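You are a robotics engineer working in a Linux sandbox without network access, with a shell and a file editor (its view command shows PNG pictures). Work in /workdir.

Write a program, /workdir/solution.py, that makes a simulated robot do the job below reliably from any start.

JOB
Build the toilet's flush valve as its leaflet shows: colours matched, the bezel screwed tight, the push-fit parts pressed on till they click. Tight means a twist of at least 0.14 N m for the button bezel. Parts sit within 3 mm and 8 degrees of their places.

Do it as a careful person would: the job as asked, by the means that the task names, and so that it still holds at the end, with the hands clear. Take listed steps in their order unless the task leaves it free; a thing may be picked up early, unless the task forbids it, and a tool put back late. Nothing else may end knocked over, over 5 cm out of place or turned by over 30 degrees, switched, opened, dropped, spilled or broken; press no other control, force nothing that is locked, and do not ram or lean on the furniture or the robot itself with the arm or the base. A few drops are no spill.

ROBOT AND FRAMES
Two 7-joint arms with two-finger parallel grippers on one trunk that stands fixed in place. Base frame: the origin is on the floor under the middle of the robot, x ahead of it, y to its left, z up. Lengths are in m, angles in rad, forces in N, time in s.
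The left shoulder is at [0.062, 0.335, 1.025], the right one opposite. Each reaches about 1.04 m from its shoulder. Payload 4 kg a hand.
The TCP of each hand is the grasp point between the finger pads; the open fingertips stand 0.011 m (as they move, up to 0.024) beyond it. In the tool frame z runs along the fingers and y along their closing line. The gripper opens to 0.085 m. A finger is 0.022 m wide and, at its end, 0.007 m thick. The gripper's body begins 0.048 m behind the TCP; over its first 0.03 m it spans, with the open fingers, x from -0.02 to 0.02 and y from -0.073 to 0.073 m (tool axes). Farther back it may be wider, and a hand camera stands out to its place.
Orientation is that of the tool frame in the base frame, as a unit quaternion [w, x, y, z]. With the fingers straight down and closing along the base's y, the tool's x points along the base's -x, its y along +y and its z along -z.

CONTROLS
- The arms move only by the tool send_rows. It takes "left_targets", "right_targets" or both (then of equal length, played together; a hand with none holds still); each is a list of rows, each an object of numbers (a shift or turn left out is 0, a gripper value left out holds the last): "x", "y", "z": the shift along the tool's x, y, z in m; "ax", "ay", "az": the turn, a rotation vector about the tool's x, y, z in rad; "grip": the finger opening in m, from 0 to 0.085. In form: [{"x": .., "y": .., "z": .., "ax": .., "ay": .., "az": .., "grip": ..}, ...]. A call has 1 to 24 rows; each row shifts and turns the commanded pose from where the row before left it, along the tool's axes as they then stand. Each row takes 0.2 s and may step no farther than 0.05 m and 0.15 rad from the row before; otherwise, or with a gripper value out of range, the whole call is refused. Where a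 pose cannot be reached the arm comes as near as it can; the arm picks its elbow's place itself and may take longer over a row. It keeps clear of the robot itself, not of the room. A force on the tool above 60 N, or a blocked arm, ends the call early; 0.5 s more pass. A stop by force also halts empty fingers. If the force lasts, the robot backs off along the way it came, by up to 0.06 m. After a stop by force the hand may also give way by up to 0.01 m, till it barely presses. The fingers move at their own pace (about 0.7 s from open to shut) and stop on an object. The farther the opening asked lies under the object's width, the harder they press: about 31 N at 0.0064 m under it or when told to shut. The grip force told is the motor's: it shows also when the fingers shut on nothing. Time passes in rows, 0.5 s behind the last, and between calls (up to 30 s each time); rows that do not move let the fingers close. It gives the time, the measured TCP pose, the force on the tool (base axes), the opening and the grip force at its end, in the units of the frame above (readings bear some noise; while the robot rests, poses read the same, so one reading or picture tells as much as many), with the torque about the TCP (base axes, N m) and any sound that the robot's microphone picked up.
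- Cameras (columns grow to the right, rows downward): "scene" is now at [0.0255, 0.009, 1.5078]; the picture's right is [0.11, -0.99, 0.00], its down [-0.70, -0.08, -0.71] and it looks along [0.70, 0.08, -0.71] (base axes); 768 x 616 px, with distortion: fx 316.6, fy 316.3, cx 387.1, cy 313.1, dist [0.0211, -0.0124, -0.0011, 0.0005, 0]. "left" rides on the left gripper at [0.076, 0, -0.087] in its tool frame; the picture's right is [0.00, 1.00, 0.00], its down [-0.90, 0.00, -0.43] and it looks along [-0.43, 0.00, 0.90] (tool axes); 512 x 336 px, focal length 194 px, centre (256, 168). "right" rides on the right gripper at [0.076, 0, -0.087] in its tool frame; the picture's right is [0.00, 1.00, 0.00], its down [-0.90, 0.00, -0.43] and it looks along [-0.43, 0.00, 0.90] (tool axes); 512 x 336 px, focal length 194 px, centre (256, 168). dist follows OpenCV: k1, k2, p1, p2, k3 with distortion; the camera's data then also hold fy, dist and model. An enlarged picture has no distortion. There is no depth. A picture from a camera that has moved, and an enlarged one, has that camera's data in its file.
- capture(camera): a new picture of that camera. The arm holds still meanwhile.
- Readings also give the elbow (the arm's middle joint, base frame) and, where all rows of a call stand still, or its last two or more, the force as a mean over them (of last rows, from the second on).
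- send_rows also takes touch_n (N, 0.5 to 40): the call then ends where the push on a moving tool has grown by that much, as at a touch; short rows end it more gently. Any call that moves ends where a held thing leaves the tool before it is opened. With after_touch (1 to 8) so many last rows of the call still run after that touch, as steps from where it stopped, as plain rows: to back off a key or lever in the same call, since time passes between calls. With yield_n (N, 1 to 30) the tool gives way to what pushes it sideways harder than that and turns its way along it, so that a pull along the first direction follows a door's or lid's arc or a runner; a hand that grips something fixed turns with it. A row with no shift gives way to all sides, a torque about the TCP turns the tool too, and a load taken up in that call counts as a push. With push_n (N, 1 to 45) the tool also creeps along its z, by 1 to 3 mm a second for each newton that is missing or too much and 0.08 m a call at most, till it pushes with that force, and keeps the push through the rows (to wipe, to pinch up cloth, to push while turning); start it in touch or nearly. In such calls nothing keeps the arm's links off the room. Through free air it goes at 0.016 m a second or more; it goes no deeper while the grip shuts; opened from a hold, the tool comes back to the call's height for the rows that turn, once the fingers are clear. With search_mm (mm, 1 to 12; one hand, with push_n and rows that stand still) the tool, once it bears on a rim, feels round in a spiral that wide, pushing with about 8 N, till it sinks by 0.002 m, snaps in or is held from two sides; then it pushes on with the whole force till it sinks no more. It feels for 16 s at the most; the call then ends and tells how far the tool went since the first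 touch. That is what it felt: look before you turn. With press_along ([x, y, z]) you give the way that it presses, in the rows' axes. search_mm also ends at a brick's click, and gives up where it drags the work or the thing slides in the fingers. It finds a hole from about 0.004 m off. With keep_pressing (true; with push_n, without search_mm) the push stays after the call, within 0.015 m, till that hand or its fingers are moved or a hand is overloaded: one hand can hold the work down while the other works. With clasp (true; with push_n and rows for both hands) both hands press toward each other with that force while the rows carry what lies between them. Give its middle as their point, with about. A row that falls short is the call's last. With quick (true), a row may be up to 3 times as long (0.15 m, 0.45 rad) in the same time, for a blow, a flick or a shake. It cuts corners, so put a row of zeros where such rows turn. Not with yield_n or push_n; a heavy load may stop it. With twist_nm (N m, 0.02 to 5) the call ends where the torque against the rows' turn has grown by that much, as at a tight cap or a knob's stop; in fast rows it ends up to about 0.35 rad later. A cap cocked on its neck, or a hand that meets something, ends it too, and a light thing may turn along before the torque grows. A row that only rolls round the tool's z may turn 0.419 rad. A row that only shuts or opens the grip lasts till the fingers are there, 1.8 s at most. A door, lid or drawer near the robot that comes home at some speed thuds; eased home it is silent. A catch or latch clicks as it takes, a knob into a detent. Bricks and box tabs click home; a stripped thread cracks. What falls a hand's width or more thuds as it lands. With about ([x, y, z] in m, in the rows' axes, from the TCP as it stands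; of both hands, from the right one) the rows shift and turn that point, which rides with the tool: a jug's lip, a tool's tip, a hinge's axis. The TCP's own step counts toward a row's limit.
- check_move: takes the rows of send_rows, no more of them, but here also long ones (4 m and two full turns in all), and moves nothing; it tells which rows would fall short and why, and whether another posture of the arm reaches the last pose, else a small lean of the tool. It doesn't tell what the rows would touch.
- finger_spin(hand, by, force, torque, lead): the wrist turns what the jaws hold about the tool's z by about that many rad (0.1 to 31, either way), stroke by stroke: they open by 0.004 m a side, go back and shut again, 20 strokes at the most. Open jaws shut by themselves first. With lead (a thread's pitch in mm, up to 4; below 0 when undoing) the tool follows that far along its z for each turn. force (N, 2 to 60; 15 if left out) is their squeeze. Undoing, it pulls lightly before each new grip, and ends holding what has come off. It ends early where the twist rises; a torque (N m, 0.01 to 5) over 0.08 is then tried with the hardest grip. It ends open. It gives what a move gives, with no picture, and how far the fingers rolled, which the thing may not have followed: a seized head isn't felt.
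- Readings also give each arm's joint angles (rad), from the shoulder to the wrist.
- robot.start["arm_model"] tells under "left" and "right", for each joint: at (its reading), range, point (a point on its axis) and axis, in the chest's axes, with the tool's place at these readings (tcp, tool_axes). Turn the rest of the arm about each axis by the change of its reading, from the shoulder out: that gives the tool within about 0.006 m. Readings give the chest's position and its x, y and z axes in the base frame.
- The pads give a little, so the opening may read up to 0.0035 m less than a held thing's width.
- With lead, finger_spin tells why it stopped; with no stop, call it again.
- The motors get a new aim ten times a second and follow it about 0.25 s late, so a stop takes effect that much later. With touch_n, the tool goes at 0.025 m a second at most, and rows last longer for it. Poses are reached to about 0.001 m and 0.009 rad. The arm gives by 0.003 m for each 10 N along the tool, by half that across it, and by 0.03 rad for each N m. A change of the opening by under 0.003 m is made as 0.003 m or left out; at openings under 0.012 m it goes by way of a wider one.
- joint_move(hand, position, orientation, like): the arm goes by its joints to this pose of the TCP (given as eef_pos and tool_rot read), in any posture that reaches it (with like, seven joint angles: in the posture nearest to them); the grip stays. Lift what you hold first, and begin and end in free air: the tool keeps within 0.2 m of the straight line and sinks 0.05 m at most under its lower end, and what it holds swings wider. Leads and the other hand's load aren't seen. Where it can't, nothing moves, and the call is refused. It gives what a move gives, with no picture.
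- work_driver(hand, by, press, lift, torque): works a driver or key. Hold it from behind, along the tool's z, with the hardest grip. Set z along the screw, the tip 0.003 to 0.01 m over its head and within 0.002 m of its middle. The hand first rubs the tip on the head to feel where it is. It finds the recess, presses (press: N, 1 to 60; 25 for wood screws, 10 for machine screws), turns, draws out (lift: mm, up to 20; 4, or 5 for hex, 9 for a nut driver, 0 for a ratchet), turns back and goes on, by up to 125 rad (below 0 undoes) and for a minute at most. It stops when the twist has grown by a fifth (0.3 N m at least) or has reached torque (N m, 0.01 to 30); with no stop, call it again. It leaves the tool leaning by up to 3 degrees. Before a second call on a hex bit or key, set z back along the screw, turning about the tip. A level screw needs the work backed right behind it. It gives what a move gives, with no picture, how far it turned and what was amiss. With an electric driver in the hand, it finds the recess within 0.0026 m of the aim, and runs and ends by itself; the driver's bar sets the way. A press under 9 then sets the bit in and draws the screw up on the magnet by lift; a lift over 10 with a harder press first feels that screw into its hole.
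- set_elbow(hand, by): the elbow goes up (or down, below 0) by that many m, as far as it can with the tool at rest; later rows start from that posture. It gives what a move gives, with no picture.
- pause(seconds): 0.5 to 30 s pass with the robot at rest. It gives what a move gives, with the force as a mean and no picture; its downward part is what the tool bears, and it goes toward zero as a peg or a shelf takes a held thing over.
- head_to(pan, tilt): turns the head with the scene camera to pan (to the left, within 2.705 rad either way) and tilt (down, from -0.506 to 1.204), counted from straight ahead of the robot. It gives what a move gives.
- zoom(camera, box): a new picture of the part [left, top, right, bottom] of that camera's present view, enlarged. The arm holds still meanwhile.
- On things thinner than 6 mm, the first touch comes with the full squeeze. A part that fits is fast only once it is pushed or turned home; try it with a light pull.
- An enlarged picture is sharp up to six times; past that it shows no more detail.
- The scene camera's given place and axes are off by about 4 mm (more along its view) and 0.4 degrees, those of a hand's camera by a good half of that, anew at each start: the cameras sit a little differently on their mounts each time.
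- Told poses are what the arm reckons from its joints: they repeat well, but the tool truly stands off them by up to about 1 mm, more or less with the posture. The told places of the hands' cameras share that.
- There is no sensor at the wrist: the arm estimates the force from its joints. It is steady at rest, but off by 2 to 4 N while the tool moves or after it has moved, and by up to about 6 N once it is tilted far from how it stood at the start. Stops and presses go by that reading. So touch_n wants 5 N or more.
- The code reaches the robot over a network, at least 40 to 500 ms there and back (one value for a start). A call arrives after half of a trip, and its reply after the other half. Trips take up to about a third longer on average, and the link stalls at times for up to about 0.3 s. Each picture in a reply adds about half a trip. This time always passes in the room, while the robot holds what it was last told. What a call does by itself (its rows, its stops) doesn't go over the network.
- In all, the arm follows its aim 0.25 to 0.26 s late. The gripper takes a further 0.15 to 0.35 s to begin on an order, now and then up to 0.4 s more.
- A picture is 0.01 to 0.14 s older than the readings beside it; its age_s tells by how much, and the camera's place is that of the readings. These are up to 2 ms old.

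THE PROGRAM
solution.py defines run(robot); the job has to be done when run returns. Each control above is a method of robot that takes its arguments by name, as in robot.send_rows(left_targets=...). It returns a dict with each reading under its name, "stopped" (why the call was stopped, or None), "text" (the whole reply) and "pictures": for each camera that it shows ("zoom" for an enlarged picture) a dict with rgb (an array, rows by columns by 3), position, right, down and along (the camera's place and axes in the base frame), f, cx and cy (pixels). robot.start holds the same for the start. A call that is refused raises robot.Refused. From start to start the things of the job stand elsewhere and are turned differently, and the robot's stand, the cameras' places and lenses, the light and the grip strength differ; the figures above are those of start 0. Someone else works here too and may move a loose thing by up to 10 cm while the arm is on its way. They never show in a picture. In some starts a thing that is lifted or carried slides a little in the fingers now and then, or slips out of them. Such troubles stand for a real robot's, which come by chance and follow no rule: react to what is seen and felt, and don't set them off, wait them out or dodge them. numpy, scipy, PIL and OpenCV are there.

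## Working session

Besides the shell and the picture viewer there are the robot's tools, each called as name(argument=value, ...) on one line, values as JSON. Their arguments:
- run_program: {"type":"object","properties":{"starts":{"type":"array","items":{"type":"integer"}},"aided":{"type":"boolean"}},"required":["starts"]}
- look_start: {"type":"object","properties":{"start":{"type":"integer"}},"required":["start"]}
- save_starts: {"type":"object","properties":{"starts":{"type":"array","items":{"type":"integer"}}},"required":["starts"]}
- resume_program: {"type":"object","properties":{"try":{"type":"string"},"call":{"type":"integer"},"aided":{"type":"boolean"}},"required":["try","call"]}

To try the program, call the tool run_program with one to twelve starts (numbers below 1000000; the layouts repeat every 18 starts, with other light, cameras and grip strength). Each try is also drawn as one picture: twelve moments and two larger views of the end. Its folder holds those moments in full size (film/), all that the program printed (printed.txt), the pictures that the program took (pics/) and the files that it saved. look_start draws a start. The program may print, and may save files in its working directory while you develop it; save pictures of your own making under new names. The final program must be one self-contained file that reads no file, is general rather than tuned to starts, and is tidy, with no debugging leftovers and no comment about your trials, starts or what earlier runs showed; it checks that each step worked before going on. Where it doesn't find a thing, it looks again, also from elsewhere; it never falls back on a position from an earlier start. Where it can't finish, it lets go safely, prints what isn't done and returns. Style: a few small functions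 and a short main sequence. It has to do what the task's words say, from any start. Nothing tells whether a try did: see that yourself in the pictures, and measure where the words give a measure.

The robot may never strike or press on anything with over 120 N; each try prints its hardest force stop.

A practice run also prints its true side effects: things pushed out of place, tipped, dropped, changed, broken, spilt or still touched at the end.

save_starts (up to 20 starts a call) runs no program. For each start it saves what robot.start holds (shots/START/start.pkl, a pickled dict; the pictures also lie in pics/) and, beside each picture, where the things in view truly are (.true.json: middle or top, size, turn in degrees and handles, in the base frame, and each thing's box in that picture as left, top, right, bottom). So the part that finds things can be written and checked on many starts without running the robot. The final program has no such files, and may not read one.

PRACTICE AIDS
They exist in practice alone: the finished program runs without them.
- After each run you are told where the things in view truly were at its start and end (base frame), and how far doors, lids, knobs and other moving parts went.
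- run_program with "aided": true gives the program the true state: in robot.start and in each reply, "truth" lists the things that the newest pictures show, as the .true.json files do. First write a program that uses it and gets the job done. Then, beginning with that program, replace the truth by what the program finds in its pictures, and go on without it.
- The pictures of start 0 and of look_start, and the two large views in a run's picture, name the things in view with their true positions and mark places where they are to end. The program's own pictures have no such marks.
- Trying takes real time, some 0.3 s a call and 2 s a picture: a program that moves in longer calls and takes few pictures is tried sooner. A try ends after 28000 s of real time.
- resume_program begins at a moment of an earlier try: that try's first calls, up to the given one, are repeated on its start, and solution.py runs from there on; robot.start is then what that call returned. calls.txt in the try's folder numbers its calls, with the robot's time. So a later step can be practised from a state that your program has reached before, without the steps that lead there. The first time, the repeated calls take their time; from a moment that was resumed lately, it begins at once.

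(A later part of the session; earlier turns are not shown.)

```bash
cd /workdir; cat dev/p/30_hand.py dev/p/40_arm.py dev/p/50_terrain.py
```

```text
# ------------------------------------------------------------------------------------ the hand

def fingertip(opening):
    """How far the fingertips stand beyond the TCP."""
    return np.sqrt(0.0568 ** 2 - (opening / 2 - 0.00544) ** 2) - 0.032


def hand_blocks(opening):
    """The hand at that opening, in the tool frame."""
    y, z = opening / 2 / MM, fingertip(opening) / MM
    middle = (y + 25 + 62) / 2
    finger = [((-11, y, z - 38), (11, y + 7.5, z)), ((-8, y + 7, z - 44), (8, y + 13.5, z - 6)),
              ((-14, y, z - 52), (14, y + 20, z - 36)), ((-14, y + 15, z - 60), (14, max(y + 33, middle - 6), z - 41)),
              ((-14, y + 19, z - 76), (14, max(y + 31, middle + 7), z - 56)), ((-14, 30, z - 103), (14, 70, z - 74)),
              ((-19, min(y + 1, y / 2 + 8), z - 70), (19, y + 13, z - 52))]
    mirrored = [((x0, -y1, z0), (x1, -y0, z1)) for (x0, y0, z0), (x1, y1, z1) in finger]
    body = [((-19, -32, -102), (19, 32, -48)), ((-38, -24, -200), (38, 24, -100)), ((-26, -38, -200), (26, 38, -100)),
            ((-53, -18, -121), (-30, 18, -81)), ((60, -14, -120), (100, 14, -90)), ((30, -47, -167), (81, 47, -135)),
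            ((-45, -45, -360), (45, 45, -200))]
    return [Block(None, *corners) for corners in finger + mirrored + body]


def hand_cloud(width, opening):
    """Points on the hand, all the way from that opening till it grips that width."""
    pads = [block.skin(4 * MM)[0] for block in hand_blocks(width)[0:14:7]]
    rest = [block.skin(5 * MM if block.high[2] > -0.02 else 11 * MM) for block in hand_blocks(opening)]
    grown = [points + out * 3 * MM * (points[:, 2:] < -0.025) for points, out in rest]
    return np.concatenate(pads + grown).astype(np.float32)


@dataclass
class Grasp:
    """The tool's pose in a part's frame, the width that it grips and how poor a hold that is."""
    tool: np.ndarray
    width: float
    flaw: float


@cache
def grasps(name):
    """All sound ways to hold a part, with the closing line across its axis."""
    body, found = Thing(SHAPES[name], frame()).cloud(2 * MM), []
    for rank, (bottom, top, width) in enumerate(GRIPS[name]):
        tip, blocks = fingertip(width * MM), hand_blocks((width + 2) * MM)
        band = np.outer(np.arange(bottom + 0.25, top, 0.5) * MM, UP)
        for lean in np.arange(-2.4, 2.41, 0.15):
            corner = np.clip(-np.sin(lean) / 0.55, -1, 1)
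            heights = np.linspace(bottom - 2, top - 3, 7) + 5 * (abs(lean) > 1.6)
            on_pad = [(8 * corner, 2), (7 * corner, 4.5), (0, 9), (-7 * corner, 2.5)]
            for (x, back), height in itertools.product(on_pad, heights):
                tool = frame(UP * height * MM - aim(0, lean) @ [x * MM, 0, tip - back * MM], aim(0, lean))
                x, _, z = local(tool, band).T
                depth = np.min([11 * MM - abs(x), tip - z, z - tip + 34 * MM], 0)
                held = 0.5 * ramp(depth, 0, 3 * MM).sum()
                inside = local(tool, body)
                inside = np.concatenate([inside, inside[inside[:, 2] < -0.01] - 5 * MM * UP])
                if held >= 3.5 and not any(block.holds(inside).any() for block in blocks):
                    found.append(Grasp(tool, width * MM, 3 * rank + 6 * max(0, 1 - held / min(top - bottom, 16)) ** 2))
    return found


# ------------------------------------------------------------------------------------- the arm

class Arm:
    """One arm with its gripper and camera."""
    UPPER, LOWER, WRIST = 0.4208, 0.3143, 0.3095

    def __init__(self, robot, side):
        self.robot, self.side, self.sign = robot, side, 1 if side == "left" else -1
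        self.shoulder = np.array([0.062, 0.335 * self.sign, 1.025])
        self.reply, self.mount = robot.pause(seconds=0.5), np.eye(4)
        self.load, self.width, self.clicked = None, 0.0, False  # the held part in the tool's frame, and its width
        whole = View(robot.capture(camera=side)["pictures"][side], self.mount, None)
        self.camera, self.lens, self.size = np.linalg.inv(self.pose) @ whole.told, whole.lens, whole.size
        self.rest = self.with_eye_at([0.36, 0.42 * self.sign, 1.28], aim(0, 0.5))

    def read(self, name):
        return np.array(self.reply[f"{self.side}_{name}"])

    @property
    def pose(self):
        return frame(self.read("eef_pos"), Rotation.from_quat(np.roll(self.read("tool_rot"), -1)).as_matrix())

    @property
    def opening(self):
        return float(np.clip(self.read("width"), 0, 0.085))

    @property
    def held(self):
        return self.load.at(self.pose @ self.load.pose)

    def cloud(self):
        """Points on the hand and its load, in the tool's frame."""
        load = [self.load.cloud(3 * MM)] if self.load else []
        return np.concatenate([hand_cloud(self.opening, self.opening), *load], dtype=np.float32)

    def wrist(self, poses):
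        return poses[..., :3, 3] - self.WRIST * poses[..., :3, 2] - self.shoulder

    def strain(self, poses):
        """How near each pose is to the arm's limits: 0 in comfort, over 1 out of reach."""
        shape, poses = poses.shape[:-2], poses.reshape(-1, 4, 4)
        wrist = self.wrist(poses)
        far = np.linalg.norm(wrist, axis=-1)
        fold = np.clip((far ** 2 + self.LOWER ** 2 - self.UPPER ** 2) / (2 * far * self.LOWER), -1, 1)
        slope = np.arccos(wrist[:, 2] / far) + np.arccos(fold)
        tool = turn(np.outer(slope, [0, -1, 0])) @ turn(np.outer(-heading(wrist), UP)) @ poses[:, :3, :3]
        swing, bend, roll = heading(tool[:, :, 2]), np.arccos(tool[:, 2, 2].clip(-1, 1)), heading(tool[:, 2] * [1, -1, 0])
        twist = wrap(heading(poses[:, :3, 1] @ turn(-UP * np.pi / 2)) - heading(wrist))
        return np.max([(far - 0.64) / 0.06, (0.38 - far) / 0.06, (bend - 1.7) / 0.25, (0.6 - bend) / 0.3,
                       (abs(swing) - 1.2) / 0.8, (np.maximum(abs(roll), abs(twist)) - 2.1) / 0.7, 0 * far], 0).reshape(shape)

    def in_reach(self, pose):
        """The pose, shifted level toward or from the shoulder as far as it takes to reach it."""
        wrist = self.wrist(pose)
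        near, far = np.sqrt(np.maximum(np.array([0.35, 0.695]) ** 2 - wrist[2] ** 2, 0))
        wrist[2] = 0
        return shifted(pose, unit(wrist) * np.clip(np.linalg.norm(wrist), near, far) - wrist)

    def way(self, goals, step):
        """Poses in short steps from the present one through the goals, the wrist unwinding on the way."""
        poses = [self.pose, *goals]
        stops = np.array([[*pose[:3, 3], *aim_angles(pose[:3, :3])] for pose in poses])
        unwound = heading(self.wrist(np.array(poses)))
        unwound[0] -= self.sign * self.read("joint angles")[6]
        stops[:, 3] = unwound + wrap(stops[:, 3] - unwound)
        way = [stops[0]]
        for here, there in zip(stops, stops[1:]):
            count = max(np.linalg.norm((there - here)[:3]) / step, np.abs(there - here)[3:].sum() / 0.14)
            way.extend(np.linspace(here, there, int(count) + 2)[1:])
        return np.array([frame(stop[:3], aim(*stop[3:])) for stop in way])

    def send(self, rows, **options):
        """Plays rows; tells whether they ran to their end."""
        for start in range(0, len(rows), 24):
            self.reply = self.robot.send_rows(**{f"{self.side}_targets": rows[start:start + 24]}, **options)
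            self.clicked |= bool(re.search(r"heard:.*(snap|click)", self.reply["text"]))
            if self.reply["stopped"]:
                return False
        return True

    def follow(self, poses, **options):
        steps = np.linalg.inv(poses[:-1]) @ poses[1:]
        steps = np.hstack([steps[:, :3, 3], Rotation.from_matrix(steps[:, :3, :3]).as_rotvec()])
        return self.send([dict(zip(("x", "y", "z", "ax", "ay", "az"), step)) for step in steps.tolist()], **options)

    def move(self, *goals, step=0.04, **options):
        return self.follow(self.way(goals, step), **options)

    def go(self, *goals, step=0.04):
        if not self.move(*goals, step=step) or np.linalg.norm((self.pose - goals[-1])[:3, 3]) > 12 * MM:
            raise Trouble(f"the {self.side} arm did not get there: {self.reply['stopped'] or 'out of reach'}")

    def lower(self, goal, force=6.0):
        """Sinks gently to the goal or to a touch; gives how far over the goal it ends."""
        self.move(raised(goal, min(12 * MM, self.pose[2, 3] - goal[2, 3])), goal, step=3 * MM, touch_n=force)
        return self.pose[2, 3] - goal[2, 3]

    def press(self, force):
        """Pushes straight down with that force, and eases off again."""
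        goal = raised(self.pose, -(force + 8) * MM)
        if self.move(goal, step=2 * MM, touch_n=force):
            self.move(raised(self.pose, self.pose[2, 3] - goal[2, 3]))

    def feel(self):
        """Feels round for the mouth of what the load bears on, and eases off again."""
        self.send([{}] * 4, push_n=10, search_mm=3, press_along=(-self.pose[2, :3]).tolist())
        self.move(raised(self.pose, 8 * MM))

    def grip(self, opening):
        self.send([{"grip": float(np.clip(opening, 0, 0.085))}])

    def close_on(self, part, width):
        self.grip(width - 8 * MM)
        self.load, self.width = part.at(np.linalg.inv(self.pose) @ part.pose), width
        self.check_grip()

    def check_grip(self):
        if not -4.5 * MM < self.opening - self.width < 3 * MM:
            self.load = None
            raise Trouble("the fingers do not hold it")

    def let_go(self):
        self.grip(self.width + PLAY)
        self.load = None

    def with_eye_at(self, eye, axes):
        return frame(eye - axes @ self.camera[:3, 3], axes)

    def vantage(self, target, distance, spin, slant):
        """A comfortable pose that shows target; the hand is spun, and slants outward about as much as asked."""
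        out = heading(target - self.shoulder)
        slants = np.linspace(-0.3, 0.9, 25)
        poses = np.array([self.with_eye_at(target - distance * axes @ [-0.17, 0, 0.985], axes) for axes in
                          turn(np.outer(slants, [np.sin(out), -np.cos(out), 0])) @ aim(out + spin, 0)])
        return poses[np.argmin(abs(slants - slant) + 3 * self.strain(poses))]

    def zoom(self, middle, height):
        self.reply = self.robot.pause(seconds=0.5)
        half = self.size / 2 * np.clip(height / self.size[1], 1 / 6, 1)
        middle = np.clip(middle, half, self.size - half)
        picture = self.robot.zoom(camera=self.side, box=[*map(float, middle - half), *map(float, middle + half)])
        return View(picture["pictures"]["zoom"], self.mount, Thing(hand_blocks(self.opening), self.pose))

    def look(self, points, margin=10 * MM):
        """An enlarged picture of these points."""
        points = local(self.pose @ self.camera, points) @ self.lens.T
        depths = np.maximum(points[:, 2:], 0.05)
        pixels, margin = points[:, :2] / depths, margin * self.lens[0, 0] / depths
        low, high = np.clip([(pixels - margin).min(0), (pixels + margin).max(0)], 0, self.size)
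        return self.zoom((low + high) / 2, max((high - low) / self.size) * self.size[1])

    def see_load(self, view):
        """Measures how the load sits between the pads: it may have slid down or swung. Gives its likeness."""
        axis, across = self.held.pose[:3, 2], self.pose[:3, 1]
        about = frame(self.pose[:3, 3], np.transpose([unit(np.cross(across, axis)), across, axis]))
        about = shifted(about, self.pose[:3, 2] * (fingertip(self.opening) - 9 * MM))
        held = locate(self.held, [view], [2.5, 2.5, 12, 1.5, 12, 8 * (len(self.load.shapes) > 2)], about=about)
        self.load = held.at(np.linalg.inv(self.pose) @ held.pose)
        return likeness(held, [view])

    def overview(self):
        """A wide picture of what lies beyond the fingers."""
        return self.zoom(self.size * [0.5, 0], 0.59 * self.size[1])


# ------------------------------------------------------------------------------------ planning

class Terrain:
    """How high things stand at each spot of a millimetre grid, and how near it is to things of unknown height."""
    LOW, SHAPE = np.array([0.15, -0.75], np.float32), (850, 1500)
    MARGINS = [(1, 0.5), (2.5, 1.5), (6, 2.5), (12, 4)]  # sideways and upward, mm
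    WEIGHTS = np.array([10, 1.5, 0.8, 0.5])

    def __init__(self, floor, unknown, things):
        self.floor, points = floor, np.concatenate([thing.cloud(0.9 * MM) for thing in things])
        self.ground = np.float32(floor + 35 * MM * (unknown.ravel() > 12))
        np.maximum.at(self.ground, self.cells(points), np.float32(points[:, 2]))
        self.maps = np.stack([*(cv2.dilate(self.ground.reshape(self.SHAPE), disc(sideways)) + upward * MM
                                for sideways, upward in self.MARGINS), unknown], -1).reshape(-1, 5)

    @classmethod
    def cells(cls, points):
        i, j = (np.clip(((points[..., k] - cls.LOW[k]) / MM).astype(np.int32), 0, cls.SHAPE[k] - 1) for k in (0, 1))
        return i * cls.SHAPE[1] + j

    @classmethod
    def room(cls, free):
        """How far (mm) each spot is from the nearest that is not free."""
        return cv2.distanceTransform(np.uint8(free).reshape(cls.SHAPE), cv2.DIST_L2, 3)

    @classmethod
    def unknown(cls, known, foreign):
        """How deep (mm) each spot lies in a margin round the foreign things, or well beyond the known ones."""
        bare, beyond = np.ones((2, *cls.SHAPE), np.uint8)
        bare.flat[cls.cells(foreign)] = 0
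        spots = np.divmod(cls.cells(np.concatenate([known, known * [0, 1, 1]])), cls.SHAPE[1])
        cv2.fillConvexPoly(beyond, cv2.convexHull(np.transpose(spots[::-1])), 0)
        beyond[:cls.cells(known).min() // cls.SHAPE[1]] = 0
        return np.maximum(cls.room(cls.room(bare) < 13), np.clip(cls.room(beyond) / 8 - 7, 0, 12))

    def depths(self, poses, cloud):
        """For each pose of a cloud: how far it dips under each margin and, last, into the unknown."""
        found = []
        for batch in np.array_split(np.float32(poses), len(poses) // 50 + 1):
            points = cloud @ batch[:, :3, :3].transpose(0, 2, 1) + batch[:, None, :3, 3]
            *heights, unknown = np.moveaxis(self.maps.take(self.cells(points), 0), -1, 0)
            dips = [height - points[..., 2] for height in heights] + [unknown * (points[..., 2] < self.floor + 0.3)]
            found.append(np.transpose([dip.max(1) for dip in dips]))
        return np.concatenate(found)

    def crowding(self, poses, cloud):
        """For each pose of a cloud: 0 when well clear of everything, about 2 for a near miss, over 10 for a hit."""
        depths = self.depths(poses, cloud)
        return (ramp(depths[:, :4], 0, MM) @ self.WEIGHTS + np.maximum(depths[:, 0], 0) / MM
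                + 6 * np.sqrt(depths[:, 4] / 12))

    def clear_over(self, poses, cloud):
        """The poses of a cloud, raised where it is not well over everything."""
        dips = self.depths(poses.reshape(-1, 4, 4), cloud)[:, 3].reshape(poses.shape[:-2])
        return raised(poses, np.maximum(dips + 8 * MM, 0))

    def roomy_spots(self, tray):
        """The two spots on a tray's floor that lie farthest from everything, and from each other."""
        spots = carry(tray.pose, tray.shapes[0].skin(4 * MM)[0] * [1, 1, 0] + 4 * MM * UP)
        room = self.room(self.ground < spots[0, 2] + 3 * MM).flat[self.cells(spots)]
        best = spots[room.argmax()]
        return best, spots[np.minimum(room, np.linalg.norm(spots - best, axis=1) / (2 * MM)).argmax()]

    def settled(self, thing):
        """The thing at rest on what lies under it, if that is near."""
        cloud = thing.cloud(2 * MM)
        lowest = cloud[cloud[:, 2] < cloud[:, 2].min() + MM]
        drop = np.median(self.ground[self.cells(lowest)]) - cloud[:, 2].min()
        return thing.at(shifted(thing.pose, UP * drop * (-5 * MM < drop < 7 * MM)))


SPINS = np.array([frame(axes=turn(UP * angle)) for angle in np.radians(np.arange(0, 360, 10))])


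@dataclass
class Plan:
    """An arm, a grasp, the tool's pose in the part's frame and, if it can't go straight to its seat, a stopover."""
    cost: float
    arm: Arm
    grasp: Grasp
    tool: np.ndarray
    stopover: np.ndarray


def efforts(arms, options, pose, terrain, rise):
    """The cost of holding a part at that pose and of lifting it by rise, for each arm, grasp and spin."""
    tools = pose @ SPINS @ np.array([grasp.tool for grasp in options])[:, None]
    widths, slant = np.array([[grasp.width] for grasp in options]), np.arccos(-tools[..., 2, 2].clip(-1, 1))
    strain = np.array([np.maximum(arm.strain(tools), arm.strain(raised(tools, rise))) for arm in arms])
    sound = (strain < 1) & (slant < 1.3) & (abs(tools[..., 2, 1]) < 0.15)
    costs = np.where(sound, 4 * strain ** 2 + slant ** 4 + 0.5 * slant ** 2, np.inf)
    for width in np.unique(widths):
        chosen = sound.any(0) & (widths == width)
        costs[:, chosen] += terrain.crowding(tools[chosen], hand_cloud(width, width + PLAY))
    return costs + [[grasp.flaw / 2] for grasp in options]


def best_plan(arms, name, taking, putting, stopover=None):
    """The cheapest grasp for both ends of a carry. Only the head's turn about its axis matters."""
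    costs = taking + (putting if name == "head" else putting.min(-1, keepdims=True))
    arm, grasp, spin = np.unravel_index(costs.argmin(), costs.shape)
    grasp = grasps(name)[grasp]
    return Plan(costs.min(), arms[arm], grasp, SPINS[spin] @ grasp.tool, stopover)
```

```bash
cd /workdir; cat dev/p/60_bench.py dev/p/70_steps.py
```

```text
# ----------------------------------------------------------------------------------- the bench

class Bench:
    """The arms and all that stands on the counter, as last seen."""

    def __init__(self, robot):
        self.arms = [Arm(robot, side) for side in ("left", "right")]
        self.todo, self.built, self.loose, self.trays = list(STEPS), {}, {}, []
        self.floor = self.unknown = None

    def things(self, *without):
        return [thing for thing in (*self.built.values(), *self.loose.values())
                if not any(thing is other for other in without)]

    def terrain(self, *without):
        return Terrain(self.floor, self.unknown, self.trays + self.things(*without))

    def seat(self, step):
        """The step's part at its place."""
        onto, jig = self.built[step.onto].pose, self.built["jig"].pose
        return Thing(SHAPES[step.part], frame(carry(onto, np.array(step.seat) * MM), jig[:3, :3]))

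    def fittings(self):
        """Points on what stands out of the jig's plate."""
        cloud = self.built["jig"].cloud()
        return cloud[cloud[:, 2] > self.floor + 22 * MM]

    def see_jig(self, view, screens=()):
        """Measures where the jig has got to."""
        screens = [*screens, *self.things(self.built["jig"])]
        jig = locate(self.built["jig"], [view], [10, 10, 0, 0, 0, 5], screens)
        if likeness(jig, [view], screens) < 0.2:
            raise Trouble("the jig is not where it was seen")
        self.move_jig(jig)

    def move_jig(self, jig):
        """Takes note of the jig's new place; what is built on it goes along."""
        change = jig.pose @ np.linalg.inv(self.built["jig"].pose)
        self.built = {name: thing.at(change @ thing.pose) for name, thing in self.built.items()}

    def sweep(self):
        """Wide pictures of the whole counter. The hands stay high and end at rest."""
        views, rows = [], itertools.cycle([(0.42, 0.45), (0.56, 0.3), (0.67, 0.35)])
        for arm in self.arms:
            arm.grip(0.085)
            for y, (x, lean) in zip(np.arange(0.03, 0.52, 0.06), rows):
                arm.go(arm.with_eye_at([x, y * arm.sign, 1.27], aim(0, lean)))
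                views.append(arm.overview())
            arm.go(arm.rest)
            next(rows)
        return views

    def get_acquainted(self):
        """Finds the jig, calibrates both hand cameras on it and takes stock."""
        for arm in self.arms:
            arm.go(raised(arm.pose, max(1.17 - arm.pose[2, 3], 0)))
        for arm in self.arms[::-1]:
            arm.go(arm.with_eye_at([0.44, 0.33 * arm.sign, 1.28], aim(0, 0.5)))
        views, fits = self.sweep(), []
        survey = Survey(views)
        jig = self.built["jig"] = survey.find_standing(JIG, survey.counter(), range(0, 360, 3), 6)
        self.floor = jig.pose[2, 3]
        for arm in self.arms:
            own = [view for view in views if view.mount is arm.mount and view.holds(jig.cloud()).mean() > 0.7]
            for stance in (0.35, -1.3, 0.55), (0.25, -0.8, 0.1), (0.25, 0.8, 0.1), (0.35, 1.3, 0.55), (0.35, 0, 0.9):
                arm.go(arm.vantage(jig.middle, *stance))
                own.append(arm.look(self.fittings()))
            arm.go(arm.rest)
            fits.append(calibrate(jig, own).pose)
        self.built["jig"] = jig.at(frame(np.mean(fits, 0)[:3, 3], turn(UP * heading(np.mean(fits, 0)[:3, 0]))))
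        self.floor = self.built["jig"].pose[2, 3]
        self.take_stock(views)

    def take_stock(self, views):
        """Finds the trays and the loose parts in the views, and where foreign things stand."""
        survey, self.loose = Survey(views, self.built.values()), {}
        self.trays = [survey.find_standing(shapes, self.floor, range(-90, 90, 3), 0) for shapes in TRAYS]
        for step in sorted(self.todo, key=lambda step: -len(Thing(SHAPES[step.part], frame()).cloud())):
            likely, part = survey.find_part(step.part, self.floor, self.things())
            if likely > 0.25:
                self.loose[step] = survey.right_way_round(step.part, part)
        known, standing = self.trays + self.things(), [*self.trays, self.built["jig"]]
        foreign = Survey(views, known).foreign(standing, self.floor)
        foreign = foreign[foreign[:, 0] > min(tray.cloud()[:, 0].min() for tray in self.trays)]
        self.unknown = Terrain.unknown(np.concatenate([thing.cloud() for thing in known]), foreign)
        bare = Terrain(self.floor, self.unknown, standing)
        self.loose = {step: bare.settled(part) for step, part in self.loose.items()}

    def plan(self, step):
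        """The best way to carry a step's part to its seat, or first to a spot from where that is easier."""
        name, part, terrain = step.part, self.loose[step], self.terrain(self.loose[step])
        seat = raised(self.seat(step).pose, step.slides * MM)
        putting = efforts(self.arms, grasps(name), seat, terrain, (step.mouth - step.slides + 30) * MM)
        taking = efforts(self.arms, grasps(name), part.pose, terrain, 0.06)
        direct = best_plan(self.arms, name, taking, putting)
        plans = [(direct.cost, direct)]
        for stopover in self.stopovers(name, part, terrain) if direct.cost > 10 else ():
            there = efforts(self.arms, grasps(name), stopover, terrain, 0.06)
            plan = best_plan(self.arms, name, taking, there, stopover)
            plans.append((plan.cost + best_plan(self.arms, name, there, putting).cost / 2 + 2, plan))
        cost, plan = min(plans, key=first)
        if not np.isfinite(cost):
            raise Trouble("it is out of reach")
        return plan

    def stopovers(self, name, part, terrain):
        """Poses in which a part may be set down in a tray: standing if it has a foot, lying if it does not stand."""
        yaws = [turn(UP * yaw) for yaw in np.radians(np.arange(0, 360, 45))]
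        standing = yaws if name == "head" else [] if "rod" in name else yaws[:1]
        lying = [] if standing and tilt(part.pose) < 0.5 else [yaw @ turn([0, np.pi / 2, 0]) for yaw in yaws]
        spots = itertools.chain(*map(terrain.roomy_spots, self.trays))
        return [shifted(resting(SHAPES[name], axes, 0).pose, spot) for spot in spots for axes in standing + lying]

    def travel(self, arm, goal):
        """Goes to a pose by the lowest way that leads over everything, the other hand being at rest."""
        for other in self.arms:
            if other is not arm and np.linalg.norm((other.pose - other.rest)[:3, 3]) > 0.02:
                self.cross(other, other.rest)
        self.cross(arm, goal)
        if arm.load:
            arm.check_grip()

    def cross(self, arm, goal):
        terrain, cloud, routes = self.terrain(), arm.cloud(), []
        for rise in np.arange(0, 0.3, 0.02):
            height = max(arm.pose[2, 3], goal[2, 3]) + rise
            up, down = ([arm.in_reach(raised(pose, share * (height - pose[2, 3]))) for share in (0.4, 0.7, 1)]
                        for pose in (arm.pose, goal))
            stops = [*up, *down[::-1], goal]
            way = arm.way(stops, 0.01)
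            level = raised(way[way[:, 2, 3] > height - 1e-4], -15 * MM)
            routes.append((terrain.crowding(way, cloud).max() + terrain.crowding(level, cloud).max()
                           + 4 * arm.strain(way).max() ** 2 + 8 * rise, stops))
        arm.go(*min(routes, key=first)[1])


# ------------------------------------------------------------------------------------- looking

def viewpoint(bench, arm, poses, thing, spot):
    """Of these poses, raised clear, a near one from which the camera sees much of the thing round that spot."""
    poses = np.array([arm.in_reach(pose) for pose in bench.terrain().clear_over(poses, arm.cloud())])
    seen = []
    for pose in poses:
        screens = [Thing(hand_blocks(arm.opening), pose), *bench.things(thing)]
        screens += [arm.load.at(pose @ arm.load.pose)] if arm.load else []
        points, _ = thing.edges((pose @ arm.camera)[:3, 3], screens)
        ahead = local(pose @ arm.camera, points)
        shown = (np.abs(ahead[:, :2]) < ahead[:, 2:] * [1.1, 0.7]).all(1)
        seen.append(np.sum(shown * np.exp(-np.linalg.norm(points - spot, axis=1) / 0.015)))
    far = np.linalg.norm((poses @ arm.camera)[:, :3, 3] - spot, axis=1)
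    return poses[np.argmax(np.log(np.array(seen) + 0.1) - far / 0.08 - 2 * arm.strain(poses) ** 2)]


def look_over(bench, step, plan, gap):
    """Hovers over a loose part and measures where it is."""
    arm, part = plan.arm, bench.loose[step]
    cloud = hand_cloud(plan.grasp.width, plan.grasp.width + PLAY)
    bench.travel(arm, arm.in_reach(raised(bench.terrain().clear_over(part.pose @ plan.tool, cloud), gap)))
    arm.grip(plan.grasp.width + PLAY)
    view, screens = arm.look(part.cloud(), 14 * MM), bench.things(part)
    spans = [7, 7, 0, 0, 0, 10 * (step.part == "head")] if tilt(part.pose) < 0.01 else [7, 7, 1, 0, 4, 10]
    found = locate(part, [view], spans, screens, frame(part.middle, turn(UP * heading(part.pose[:3, 2]))))
    if likeness(found, [view], screens) < 0.3:
        raise Trouble("it is not where it was seen")
    bench.loose[step] = found


def line_up(bench, arm, step):
    """Measures the load and what it goes onto in the same pictures. Gives the tool's pose with the part seated."""
    def seated():
        seat = bench.seat(step).pose
        return seat @ best_spin(bench, arm, step, raised(seat, step.slides * MM)) @ np.linalg.inv(arm.load.pose)

    def beside(tool):
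        return np.array([shifted(tool, way * unit(np.cross(tool[:3, 1], UP))) for way in np.arange(-0.06, 0.061, 0.015)])

    tool, jig = seated(), bench.built["jig"]
    top = max(thing.cloud()[:, 2].max() for thing in bench.built.values())
    tool = raised(tool, top + 0.02 - carry(tool, arm.cloud())[:, 2].min())
    bench.travel(arm, viewpoint(bench, arm, beside(tool), jig, jig.middle))
    view = arm.look(np.concatenate([arm.held.cloud(), bench.fittings()]))
    if arm.see_load(view) < 0.25:
        raise Trouble("it does not show between the fingers")
    bench.see_jig(view, [arm.held])
    for _ in range(3):
        onto, mouth = bench.built[step.onto], bench.seat(step).pose[:3, 3] + UP * step.mouth * MM
        bench.travel(arm, viewpoint(bench, arm, beside(raised(seated(), (step.mouth + 10) * MM)), onto, mouth))
        near = onto.cloud()[np.linalg.norm(onto.cloud() - mouth, axis=1) < max(arm.width * 0.7, 0.02)]
        view = arm.look(np.concatenate([arm.held.cloud(), near]), 6 * MM)
        arm.see_load(view)
        spans = [3, 3, 0, 0, 0, 10 * (step.onto == "head")]
        bench.built[step.onto] = locate(onto, [view], spans, [arm.held, *bench.things(onto)])
        if tilt(arm.held.pose) < 0.05:
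            break
    return seated()


def inspect(bench, arm, step):
    """Looks for a step's part at its seat, from aside. Gives how high over the seat it is, or None."""
    part = bench.built[step.name] = bench.seat(step)
    top = part.middle * [1, 1, 0] + UP * part.cloud()[:, 2].max()
    eyes = top + ring(0.1, 0.15, np.arange(12) * np.pi / 6)
    bench.travel(arm, viewpoint(bench, arm, np.array([arm.with_eye_at(eye, arm.pose[:3, :3]) for eye in eyes]), part, top))
    bench.see_jig(arm.look(bench.fittings()))
    view = arm.look(np.concatenate([part.cloud(), part.cloud() + UP * step.mouth * MM]))
    del bench.built[step.name]
    seat, screens, found = bench.seat(step), bench.things(), []
    for rise, reach, lean in (0, 3, 0), (step.mouth / 2, step.mouth / 2 + 2, 15):
        spans = [1.5, 1.5, reach, lean, lean, 15 * (step.part == "head")]
        part = locate(seat.at(raised(seat.pose, rise * MM)), [view], spans, screens)
        found.append((likeness(part, [view], screens) * (0.8 if lean else 1), part))
    likely, part = max(found, key=first)
    if likely > 0.25:
        bench.built[step.name] = part
        return part.middle[2] - seat.middle[2]
    return None


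# ------------------------------------------------------------------------------------ handling

def take(bench, step):
    """Takes up a step's part. Gives the plan by which it is held."""
    for gap in 0.05, 0:
        plan = bench.plan(step)
        look_over(bench, step, plan, gap)
    arm, part = plan.arm, bench.loose[step]
    goal = part.pose @ plan.tool
    arm.go(raised(goal, arm.pose[2, 3] - goal[2, 3] - 3 * MM))
    if arm.lower(goal) > 2.5 * MM:
        raise Trouble("something is in the fingers' way")
    arm.close_on(bench.loose.pop(step), plan.grasp.width)
    arm.go(raised(arm.pose, 0.035), step=0.01)
    return plan


def best_spin(bench, arm, step, pose):
    """The turn about its axis with which the load is best put at that pose."""
    hold = np.linalg.inv(arm.load.pose)
    costs = efforts([arm], [Grasp(hold, arm.width, 0)], pose, bench.terrain(), 0.04)[0, 0]
    costs += 0.3 * Rotation.from_matrix((np.linalg.inv(arm.pose) @ pose @ SPINS @ hold)[:, :3, :3]).magnitude()
    spin = 0 if step.part == "head" else costs.argmin()
    if not np.isfinite(costs[spin]):
        raise Trouble("it sits badly in the fingers")
    return SPINS[spin]


def slide_on(bench, arm, step, seated):
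    """Lowers the load into or over the mouth, trying round it where it does not enter."""
    dip = bench.terrain().depths(seated[None], hand_cloud(arm.width, arm.width + PLAY))[0, 2]
    goal = raised(seated, np.clip(dip + 2 * MM, MM, step.slides * MM) if step.slides else -2 * MM)
    bench.travel(arm, raised(seated, (step.mouth + 10) * MM))
    for miss in [np.zeros(3), *ring(1.2 * MM, 0, np.arange(6) * np.pi / 3)] if step.slides else [np.zeros(3)]:
        for rise in 7, 4.5, 2:
            arm.go(raised(shifted(seated, miss), (step.mouth + rise) * MM))
        arm.lower(shifted(goal, miss))
        if arm.pose[2, 3] - seated[2, 3] > (step.mouth - 3) * MM and not step.slides:
            arm.feel()
            arm.lower(frame([*arm.pose[:2, 3], goal[2, 3]], goal[:3, :3]))
        arm.check_grip()
        if arm.pose[2, 3] - seated[2, 3] < (step.mouth - 3) * MM:
            return
    raise Trouble("it does not enter")


def withdraw(bench, arm):
    """Raises the hand straight up, till it is over what it held."""
    arm.go(bench.terrain().clear_over(raised(arm.pose, 0.02), arm.cloud()), step=0.015)


def put(bench, arm, step):
    """Puts the load on its seat; a push fit is pressed as hard as the grip allows."""
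    arm.clicked = False
    slide_on(bench, arm, step, line_up(bench, arm, step))
    if step.click and not arm.clicked:
        arm.press(min(step.click, 14))
    arm.let_go()
    bench.built[step.name] = bench.seat(step)
    withdraw(bench, arm)


def set_down(bench, arm, step, stopover):
    """Leaves the load in a tray."""
    goal = stopover @ best_spin(bench, arm, step, stopover) @ np.linalg.inv(arm.load.pose)
    bench.travel(arm, bench.terrain().clear_over(raised(goal, 0.02), arm.cloud()))
    arm.lower(goal)
    bench.loose[step] = arm.load.at(stopover)
    arm.let_go()
    withdraw(bench, arm)


def press_on_top(bench, step):
    """Presses a part home with the fingertips on its top. Gives the arm that did it."""
    part = bench.built[step.name]
    tip, top = fingertip(step.fingers * MM), local(part.pose, part.cloud(2 * MM))[:, 2].max()
    options = [Grasp(frame(UP * (top + 5 * MM) - aim(0, lean) @ [-11 * MM * np.sign(lean), 0, tip], aim(0, lean)),
                     step.fingers * MM, 2 * abs(lean)) for lean in np.arange(-9, 10) / 10]
    costs = efforts(bench.arms, options, part.pose, bench.terrain(part), 0.02)
    arm, grasp, spin = np.unravel_index(costs.argmin(), costs.shape)
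    arm, goal = bench.arms[arm], part.pose @ SPINS[spin] @ options[grasp].tool
    bench.travel(arm, bench.terrain().clear_over(raised(goal, 0.02), arm.cloud()))
    arm.grip(step.fingers * MM)
    arm.go(raised(goal, 8 * MM))
    arm.clicked = False
    arm.lower(raised(goal, -10 * MM))
    for force in 0.7 * step.click, step.click:
        if not arm.clicked:
            arm.press(force)
    withdraw(bench, arm)
    return arm


def screw(bench):
    """Turns the bezel clockwise, stroke by stroke, till it is tight. Gives the arm that did it."""
    bezel = bench.built["bezel"]
    tight = frame([*bezel.pose[:2, 3], bench.seat(bench.todo[0]).pose[2, 3]])
    costs = efforts(bench.arms, grasps("bezel"), tight, bench.terrain(bezel), 0.04)
    costs = np.max([np.roll(costs, shift, -1) for shift in range(9)], 0)
    arm, grasp, spin = np.unravel_index(costs.argmin(), costs.shape)
    arm, grasp = bench.arms[arm], grasps("bezel")[grasp]
    stroke = np.array([tight @ SPINS[spin - k] @ grasp.tool for k in range(9)])
    bench.travel(arm, raised(stroke[0], 0.035))
    arm.grip(grasp.width + PLAY)
    arm.lower(stroke[0])
    for count in range(24):
        arm.close_on(bezel, grasp.width)
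        ran = arm.move(*raised(stroke[1:], -np.linspace(1, 2, 8) * MM), twist_nm=0.3)
        arm.let_go()
        if not ran:
            break
        arm.go(*stroke[7::-1])
    withdraw(bench, arm)
    return arm


# ------------------------------------------------------------------------------------- the job

def do(bench, step):
    """Carries out a step and checks it."""
    for _ in range(3):
        plan = take(bench, step)
        arm = plan.arm
        if plan.stopover is None:
            put(bench, arm, step)
            break
        set_down(bench, arm, step, plan.stopover)
    rise = inspect(bench, arm, step)
    if rise is not None and step.click and not arm.clicked:
        rise = inspect(bench, press_on_top(bench, step), step)
    if rise is not None and step.part == "bezel":
        rise = inspect(bench, screw(bench), step)
    if rise is None or rise > 3 * MM:
        raise Trouble("it is not at its seat")


def run(robot):
    bench = Bench(robot)
    bench.get_acquainted()
    while bench.todo:
        do(bench, bench.todo[0])
        bench.todo.pop(0)
    for arm in bench.arms:
        bench.cross(arm, arm.rest)
```

```bash
cd /workdir; cat dev/debug.py dev/lib.py; cat /tmp/f.py; cat /tmp/t1.py; ls runs | tail -8
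```

```text
import pickle, time, sys, traceback
LOG = []; TAG = ['']; TRUTH = {}; B = [None]; OUT = open('log.txt', 'w')
NAMES={'washer':'seal washer','piston':'lift piston','cage':'valve cage','head':'valve head','bezel':'button bezel','blue rod':'blue push rod','green rod':'green push rod','large button':'large flush button','small button':'small flush button','blue float':'blue float','green float':'green float','stop':'float stop','tube':'overflow tube','funnel':'overflow funnel'}
np.set_printoptions(suppress=True, linewidth=200)
def say(*a): print(*a, file=OUT, flush=True)
def caller(depth=2):
    f = sys._getframe(depth); names = []
    while f and len(names) < 4:
        if f.f_code.co_name not in ('send', '_send', 'follow', '_follow', 'move', 'go', '<genexpr>', '<listcomp>', '<lambda>', 'w', 'zoom', 'look'): names.append(f.f_code.co_name)
        f = f.f_back
    return names
_View = View.__init__
def _init(self, picture, mount, hand):
    _View(self, picture, mount, hand)
    if hand is None: return
    f = sys._getframe(1); arm = f.f_locals['self']
    self.index = len(LOG); self.truth = f.f_locals['picture'].get('truth')
    d = dict(picture, tool=hand.pose, hand=arm.side, width=arm.opening, kind=caller(), truth=self.truth, mount=mount.copy(), tag=TAG[0], time=arm.reply['time_s'], fits=[])
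    d['rgb'] = cv2.imencode('.jpg', picture['rgb'], [1, 97])[1] if len(LOG) >= 28 else picture['rgb']
    LOG.append(d)
View.__init__ = _init
def extra(r):
    return re.sub(r'stopped in row (\d+).*?as was asked.*?got', r'TOUCH row \1', extra0(r))
def extra0(r):
    return ' | '.join(l for l in r['text'].split('\n') if l and 'joints allow' not in l and not any(l.startswith(a) for a in ('left_', 'right_', 'chest', 'head pan', 'time_s')))
def kind(thing): return next((k for k, v in SHAPES.items() if v is thing.shapes), 'jig' if thing.shapes is JIG else '?')
def versus(thing, truth):
    k = kind(thing); ts = [t for t in truth or [] if t['name'] == NAMES.get(k, 'flush valve outlet')]
    if not ts: return ''
    h = local(thing.pose, thing.cloud(MM))[:, 2].max(); c = carry(thing.pose, [0, 0, h / 2]); t = min(ts, key=lambda t: np.linalg.norm(c - t['centre']))
    return f"err{((c - t['centre']) * 1e3).round(1)} tilt {np.degrees(tilt(thing.pose)):.1f}/{t['tilt']}" + (f" yaw {np.degrees(heading(thing.pose[:3, 0])):.1f}/{t['yaw']}" if k in ('head', 'jig') else '')
_locate = locate
def locate(guess, views, spans, screens=(), about=None):
    r = _locate(guess, views, spans, screens, about)
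    if caller()[0] != 'find':
        l = likeness(r, views, screens); v = views[-1]
        LOG[v.index]['fits'].append((kind(r), guess.pose, r.pose, [(kind(s), s.pose) for s in screens]))
        say(f"    pic{v.index} {caller()[0]} {kind(r)} like {l:.2f} moved {((r.middle - guess.middle) * 1e3).round(1)} {versus(r, v.truth)}")
    return r
_send = Arm.send
def send(self, rows, **k):
    ok = _send(self, rows, **k); N[0] += 1; c = caller(); t = extra(self.reply)
    if k or not ok or 'heard' in t or c[:2] == ['grip', 'close_on']:
        say(f"    [{CALLS[0]}] t{self.reply['time_s']:.0f} {'<'.join(c[:2])} {k if k and 'press_along' not in k else ''} z{(self.pose[2, 3] - (B[0].floor or 0)) * 1e3:.1f} w{self.opening * 1e3:.1f} f{self.read('ft_force').round(1)} tq{self.read('wrist_torque')[2]:.2f} {t[:260]}")
    return ok
Arm.send = send; N = [0]; CALLS = [0]
_follow = Arm.follow
def follow(self, poses, **k):
    ok = _follow(self, poses, **k); e = (self.pose - poses[-1])[:3, 3] * 1e3
    if ok and np.linalg.norm(e) > 4 and not k: say('    SHORT', caller()[:2], self.side, e.round(1), self.strain(poses).max().round(2), self.read('joint angles'), extra(self.reply)[:300])
    return ok
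Arm.follow = follow
_plan = Bench.plan
def plan(self, step):
    p = _plan(self, step); say(f"  plan {p.cost:.1f} {p.arm.side} aim{aim_angles((self.loose[step].pose @ p.tool)[:3, :3]).round(2)} flaw {p.grasp.flaw:.1f} w{p.grasp.width} {'RELAY' if p.stopover is not None else ''}"); return p
Bench.plan = plan
_slide = slide_on
def slide_on(bench, arm, step, seated):
    say(f"  slide_on seated z{(seated[2, 3] - bench.floor) * 1e3:.1f} aim{aim_angles(seated[:3, :3]).round(2)} mouth {step.mouth}"); _slide(bench, arm, step, seated)
    say(f"  in: off {((arm.pose - seated)[:3, 3] * 1e3).round(1)}")
_inspect = inspect
def inspect(bench, arm, step):
    r = _inspect(bench, arm, step); say(f"  rise {r and round(r * 1e3, 1)}"); return r
_do = do
def do(bench, step):
    TAG[0] = step.name; B[0] = bench; say(f"== {step.name} call {CALLS[0]} cpu {time.process_time():.0f}"); dump(bench); _do(bench, step)
def dump(b):
    STATES[CALLS[0]] = dict(todo=[STEPS.index(s) for s in b.todo], built={k: (kind(t), t.pose) for k, t in b.built.items()}, loose={STEPS.index(s): t.pose for s, t in b.loose.items()},
        trays=[t.pose for t in b.trays], floor=b.floor, mounts=[a.mount.copy() for a in b.arms])
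    STATES['unknown'] = np.uint8(np.minimum(b.unknown * 4, 255))
STATES = {}
_Bench = Bench.__init__
def _binit(self, robot): B[0] = self; self.floor = None; _Bench(self, robot)
Bench.__init__ = _binit
class Counting:
    def __init__(self, robot): self.r = robot
    def __getattr__(self, n):
        a = getattr(self.r, n)
        if n in ('start', 'Refused'): return a
        def w(**k): CALLS[0] += 1; return a(**k)
        return w
_run = run
def run(robot):
    try: _run(Counting(robot))
    except Exception: traceback.print_exc(file=OUT); print(traceback.format_exc()[-300:])
    OUT.flush(); pickle.dump(LOG, open('pics.pkl', 'wb')); pickle.dump(STATES, open('states.pkl', 'wb')); print('cpu', round(time.process_time()), 'pics', len(LOG), 'last', TAG[0])
import glob,pickle,sys,time
exec(''.join(open(f).read() for f in sorted(glob.glob('/workdir/dev/p/*.py'))))
NAMES={'washer':'seal washer','piston':'lift piston','cage':'valve cage','head':'valve head','bezel':'button bezel','blue rod':'blue push rod','green rod':'green push rod','large button':'large flush button','small button':'small flush button','blue float':'blue float','green float':'green float','stop':'float stop','tube':'overflow tube','funnel':'overflow funnel'}
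def mkview(p,mount=None):
    if isinstance(p['tool'],tuple): p['tool']=frame(*p['tool'])
    v=View(p,np.eye(4) if mount is None else mount,Thing(hand_blocks(p.get('width',0.085)),p['tool'])); v.rgb=p['rgb']; return v
def draw(v,things,sc=2,screens=(),gamma=0.7,crop=None):
    im=cv2.resize((255*(v.rgb/255.)**gamma).astype(np.uint8),None,fx=sc,fy=sc,interpolation=cv2.INTER_CUBIC)
    for t in things:
        P,_=t.edges(v.eye,(v.hand,*screens))
        if len(P):
            for u in (v.pixels(P)+0.5)*sc-0.5:
                if np.abs(u).max()<1e4: cv2.circle(im,tuple((u*16).round().astype(int)),int(16*1.1),(255,0,255),-1,cv2.LINE_AA,4)
    if crop is not None:
        c=((v.pixels(things[0].cloud().mean(0))+.5)*sc); im=cv2.getRectSubPix(im,crop,(float(c[0]),float(c[1])))
    return im
def sheet(ims,cols,out='/tmp/a.png'):
    h=max(i.shape[0] for i in ims); w=max(i.shape[1] for i in ims); W=np.zeros((h*((len(ims)+cols-1)//cols),w*cols,3),np.uint8)
    for k,i in enumerate(ims): W[k//cols*h:k//cols*h+i.shape[0],k%cols*w:k%cols*w+i.shape[1]]=i
    cv2.imwrite(out,W[...,::-1])
def label(im,s): cv2.putText(im,s,(3,14),0,0.45,(0,255,255),1,cv2.LINE_AA); return im
def corners(pairs,reach=1.0):
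    """pairs: (thing, view); prints per profile corner and side the measured offsets"""
    th0=pairs[0][0]
    for si,sh in enumerate(th0.shapes):
        if not isinstance(sh,Turned): continue
        R=[]
        for th,v in pairs:
            P,A,O,C=v.match(th,reach*MM); L=local(th.pose,P)-sh.at; a=A@th.pose[:3,:3]
            r=np.hypot(L[:,0],L[:,1]); R.append(np.c_[r,L[:,2],(a[:,:2]*L[:,:2]).sum(1)/r,a[:,2],O,C])
        R=np.concatenate(R); out=[]
        for (r,z),run in zip(sh.start,sh.run):
            m=(np.abs(R[:,0]-r)<1e-6)&(np.abs(R[:,1]-z)<1e-6)
            if m.sum()>5:
                s=robust_step(R[m,2:4]*.003,R[m,4],R[m,5],.3*MM,np.zeros(2))*3
                out.append(f"({r*1e3:.1f},{z*1e3:.1f})->({r*1e3+s[0]:.2f},{z*1e3+s[1]:.2f}) n{m.sum()} c{R[m,5].mean():.2f}")
            d=R[:,:2]-[r,z]; t=d@run/(run@run); m=(t>1e-3)&(t<.999)&(np.abs(d[:,0]*run[1]-d[:,1]*run[0])<1e-9)
            if m.sum()>3: out.append(f"side({r*1e3:.1f},{z*1e3:.1f}) {np.median(R[m,4]*np.sign(R[m,2]))*1e3:+.2f} n{m.sum()} c{R[m,5].mean():.2f}")
        print('  ',sh.colour,sh.at*1e3,' | '.join(out))
np.set_printoptions(suppress=True,linewidth=170)
def loadrun(d):
    P=pickle.load(open(f'/workdir/runs/{d}/pics.pkl','rb')); T={}
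    for p in P:
        for t in p.get('truth') or []: T[t['name']+str(t['centre'])]=t
    return P,list(T.values())
def rgbof(p):
    if p['rgb'].ndim<3: p['rgb']=cv2.imdecode(p['rgb'],1)
    return p['rgb']
def pview(p,mount=None): rgbof(p); return mkview(p,p['mount'].copy() if mount is None else mount)
def thing(k,pose): return Thing(JIG if k=='jig' else SHAPES.get(k,[]),pose)
def states(d): return pickle.load(open(f'/workdir/runs/{d}/states.pkl','rb'))
# usage: f.py cols scale run:idx,idx run:idx ...   (suffix r = raw, no overlay)
exec(open('/workdir/dev/lib.py').read())
ims=[]
for a in sys.argv[3:]:
    d,idx=a.split(':'); P,T=loadrun(d)
    for i in idx.split(','):
        raw=i.endswith('r'); i=int(i.rstrip('r')); p=P[i]; v=pview(p); sc=float(sys.argv[2])
        im=cv2.resize((255*(v.rgb/255.)**0.7).astype(np.uint8),None,fx=sc,fy=sc,interpolation=cv2.INTER_CUBIC)
        for k,g,r,scr in ([] if raw else p['fits']):
            if k=='?': continue
            Pt,_=thing(k,r).edges(v.eye,(v.hand,*[thing(*s) for s in scr if s[0]!='?']))
            for u in (v.pixels(Pt)+0.5)*sc-0.5 if len(Pt) else []:
                if np.abs(u).max()<1e4: cv2.circle(im,tuple((u*16).round().astype(int)),int(16*1.0),(255,0,255),-1,cv2.LINE_AA,4)
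        ims.append(label(im,f"{d[:3]}/{d[9:]} {i} {p['tag']} {p['kind'][0]}"))
sheet(ims,int(sys.argv[1]))
exec(open('/workdir/dev/lib.py').read())
def versus(t,truth,k):
    ts=[x for x in truth if x['name']==NAMES.get(k,'flush valve outlet')]
    if not ts: return ''
    h=local(t.pose,t.cloud(MM))[:,2].max(); c=carry(t.pose,[0,0,h/2]); x=min(ts,key=lambda x:np.linalg.norm(c-x['centre']))
    return f"err{((c-x['centre'])*1e3).round(1)} tilt {np.degrees(tilt(t.pose)):.1f}/{x['tilt']}"
class A(Arm):
    def __init__(s,p,load): s.p=p; s.load=load
    pose=property(lambda s:s.p['tool']); opening=property(lambda s:s.p['width'])
if __name__=='__main__':
  for d in '024_start8','024_start1','024_start14':
    P,T=loadrun(d); S=states(d); s0=S[min(k for k in S if k!='unknown')]; loose={STEPS[i].part:thing(STEPS[i].part,p) for i,p in s0['loose'].items()}
    for i,p in enumerate(P):
        if not p['fits']: continue
        v=pview(p); k=p['tag']
        if p['kind'][0]=='look_over':
            loose[k]=r=locate(loose[k],[v],[7,7,0,0,0,0]); print(d,i,k,'over',round(likeness(r,[v]),2),versus(r,p['truth'],k)); old=p['fits'][0][2]; new=r.pose; n=0
        elif p['kind'][0]=='line_up':
            if n==0: a=A(p,thing(k,np.linalg.inv(p['tool'])@p['fits'][0][1]@np.linalg.inv(old)@new))
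            a.p=p; n+=1; b=a.held.middle; t0=time.time(); l=a.see_load(v); print(d,i,k,'load',round(l,2),((a.held.middle-b)*1e3).round(1),versus(a.held,p['truth'],k),'| jig',versus(thing('jig',p['fits'][1][2]),p['truth'],'jig'),round(time.time()-t0,1))
024_start1
024_start14
024_start8
025_start14
025_start8
026_start1
026_start14
026_start8
```

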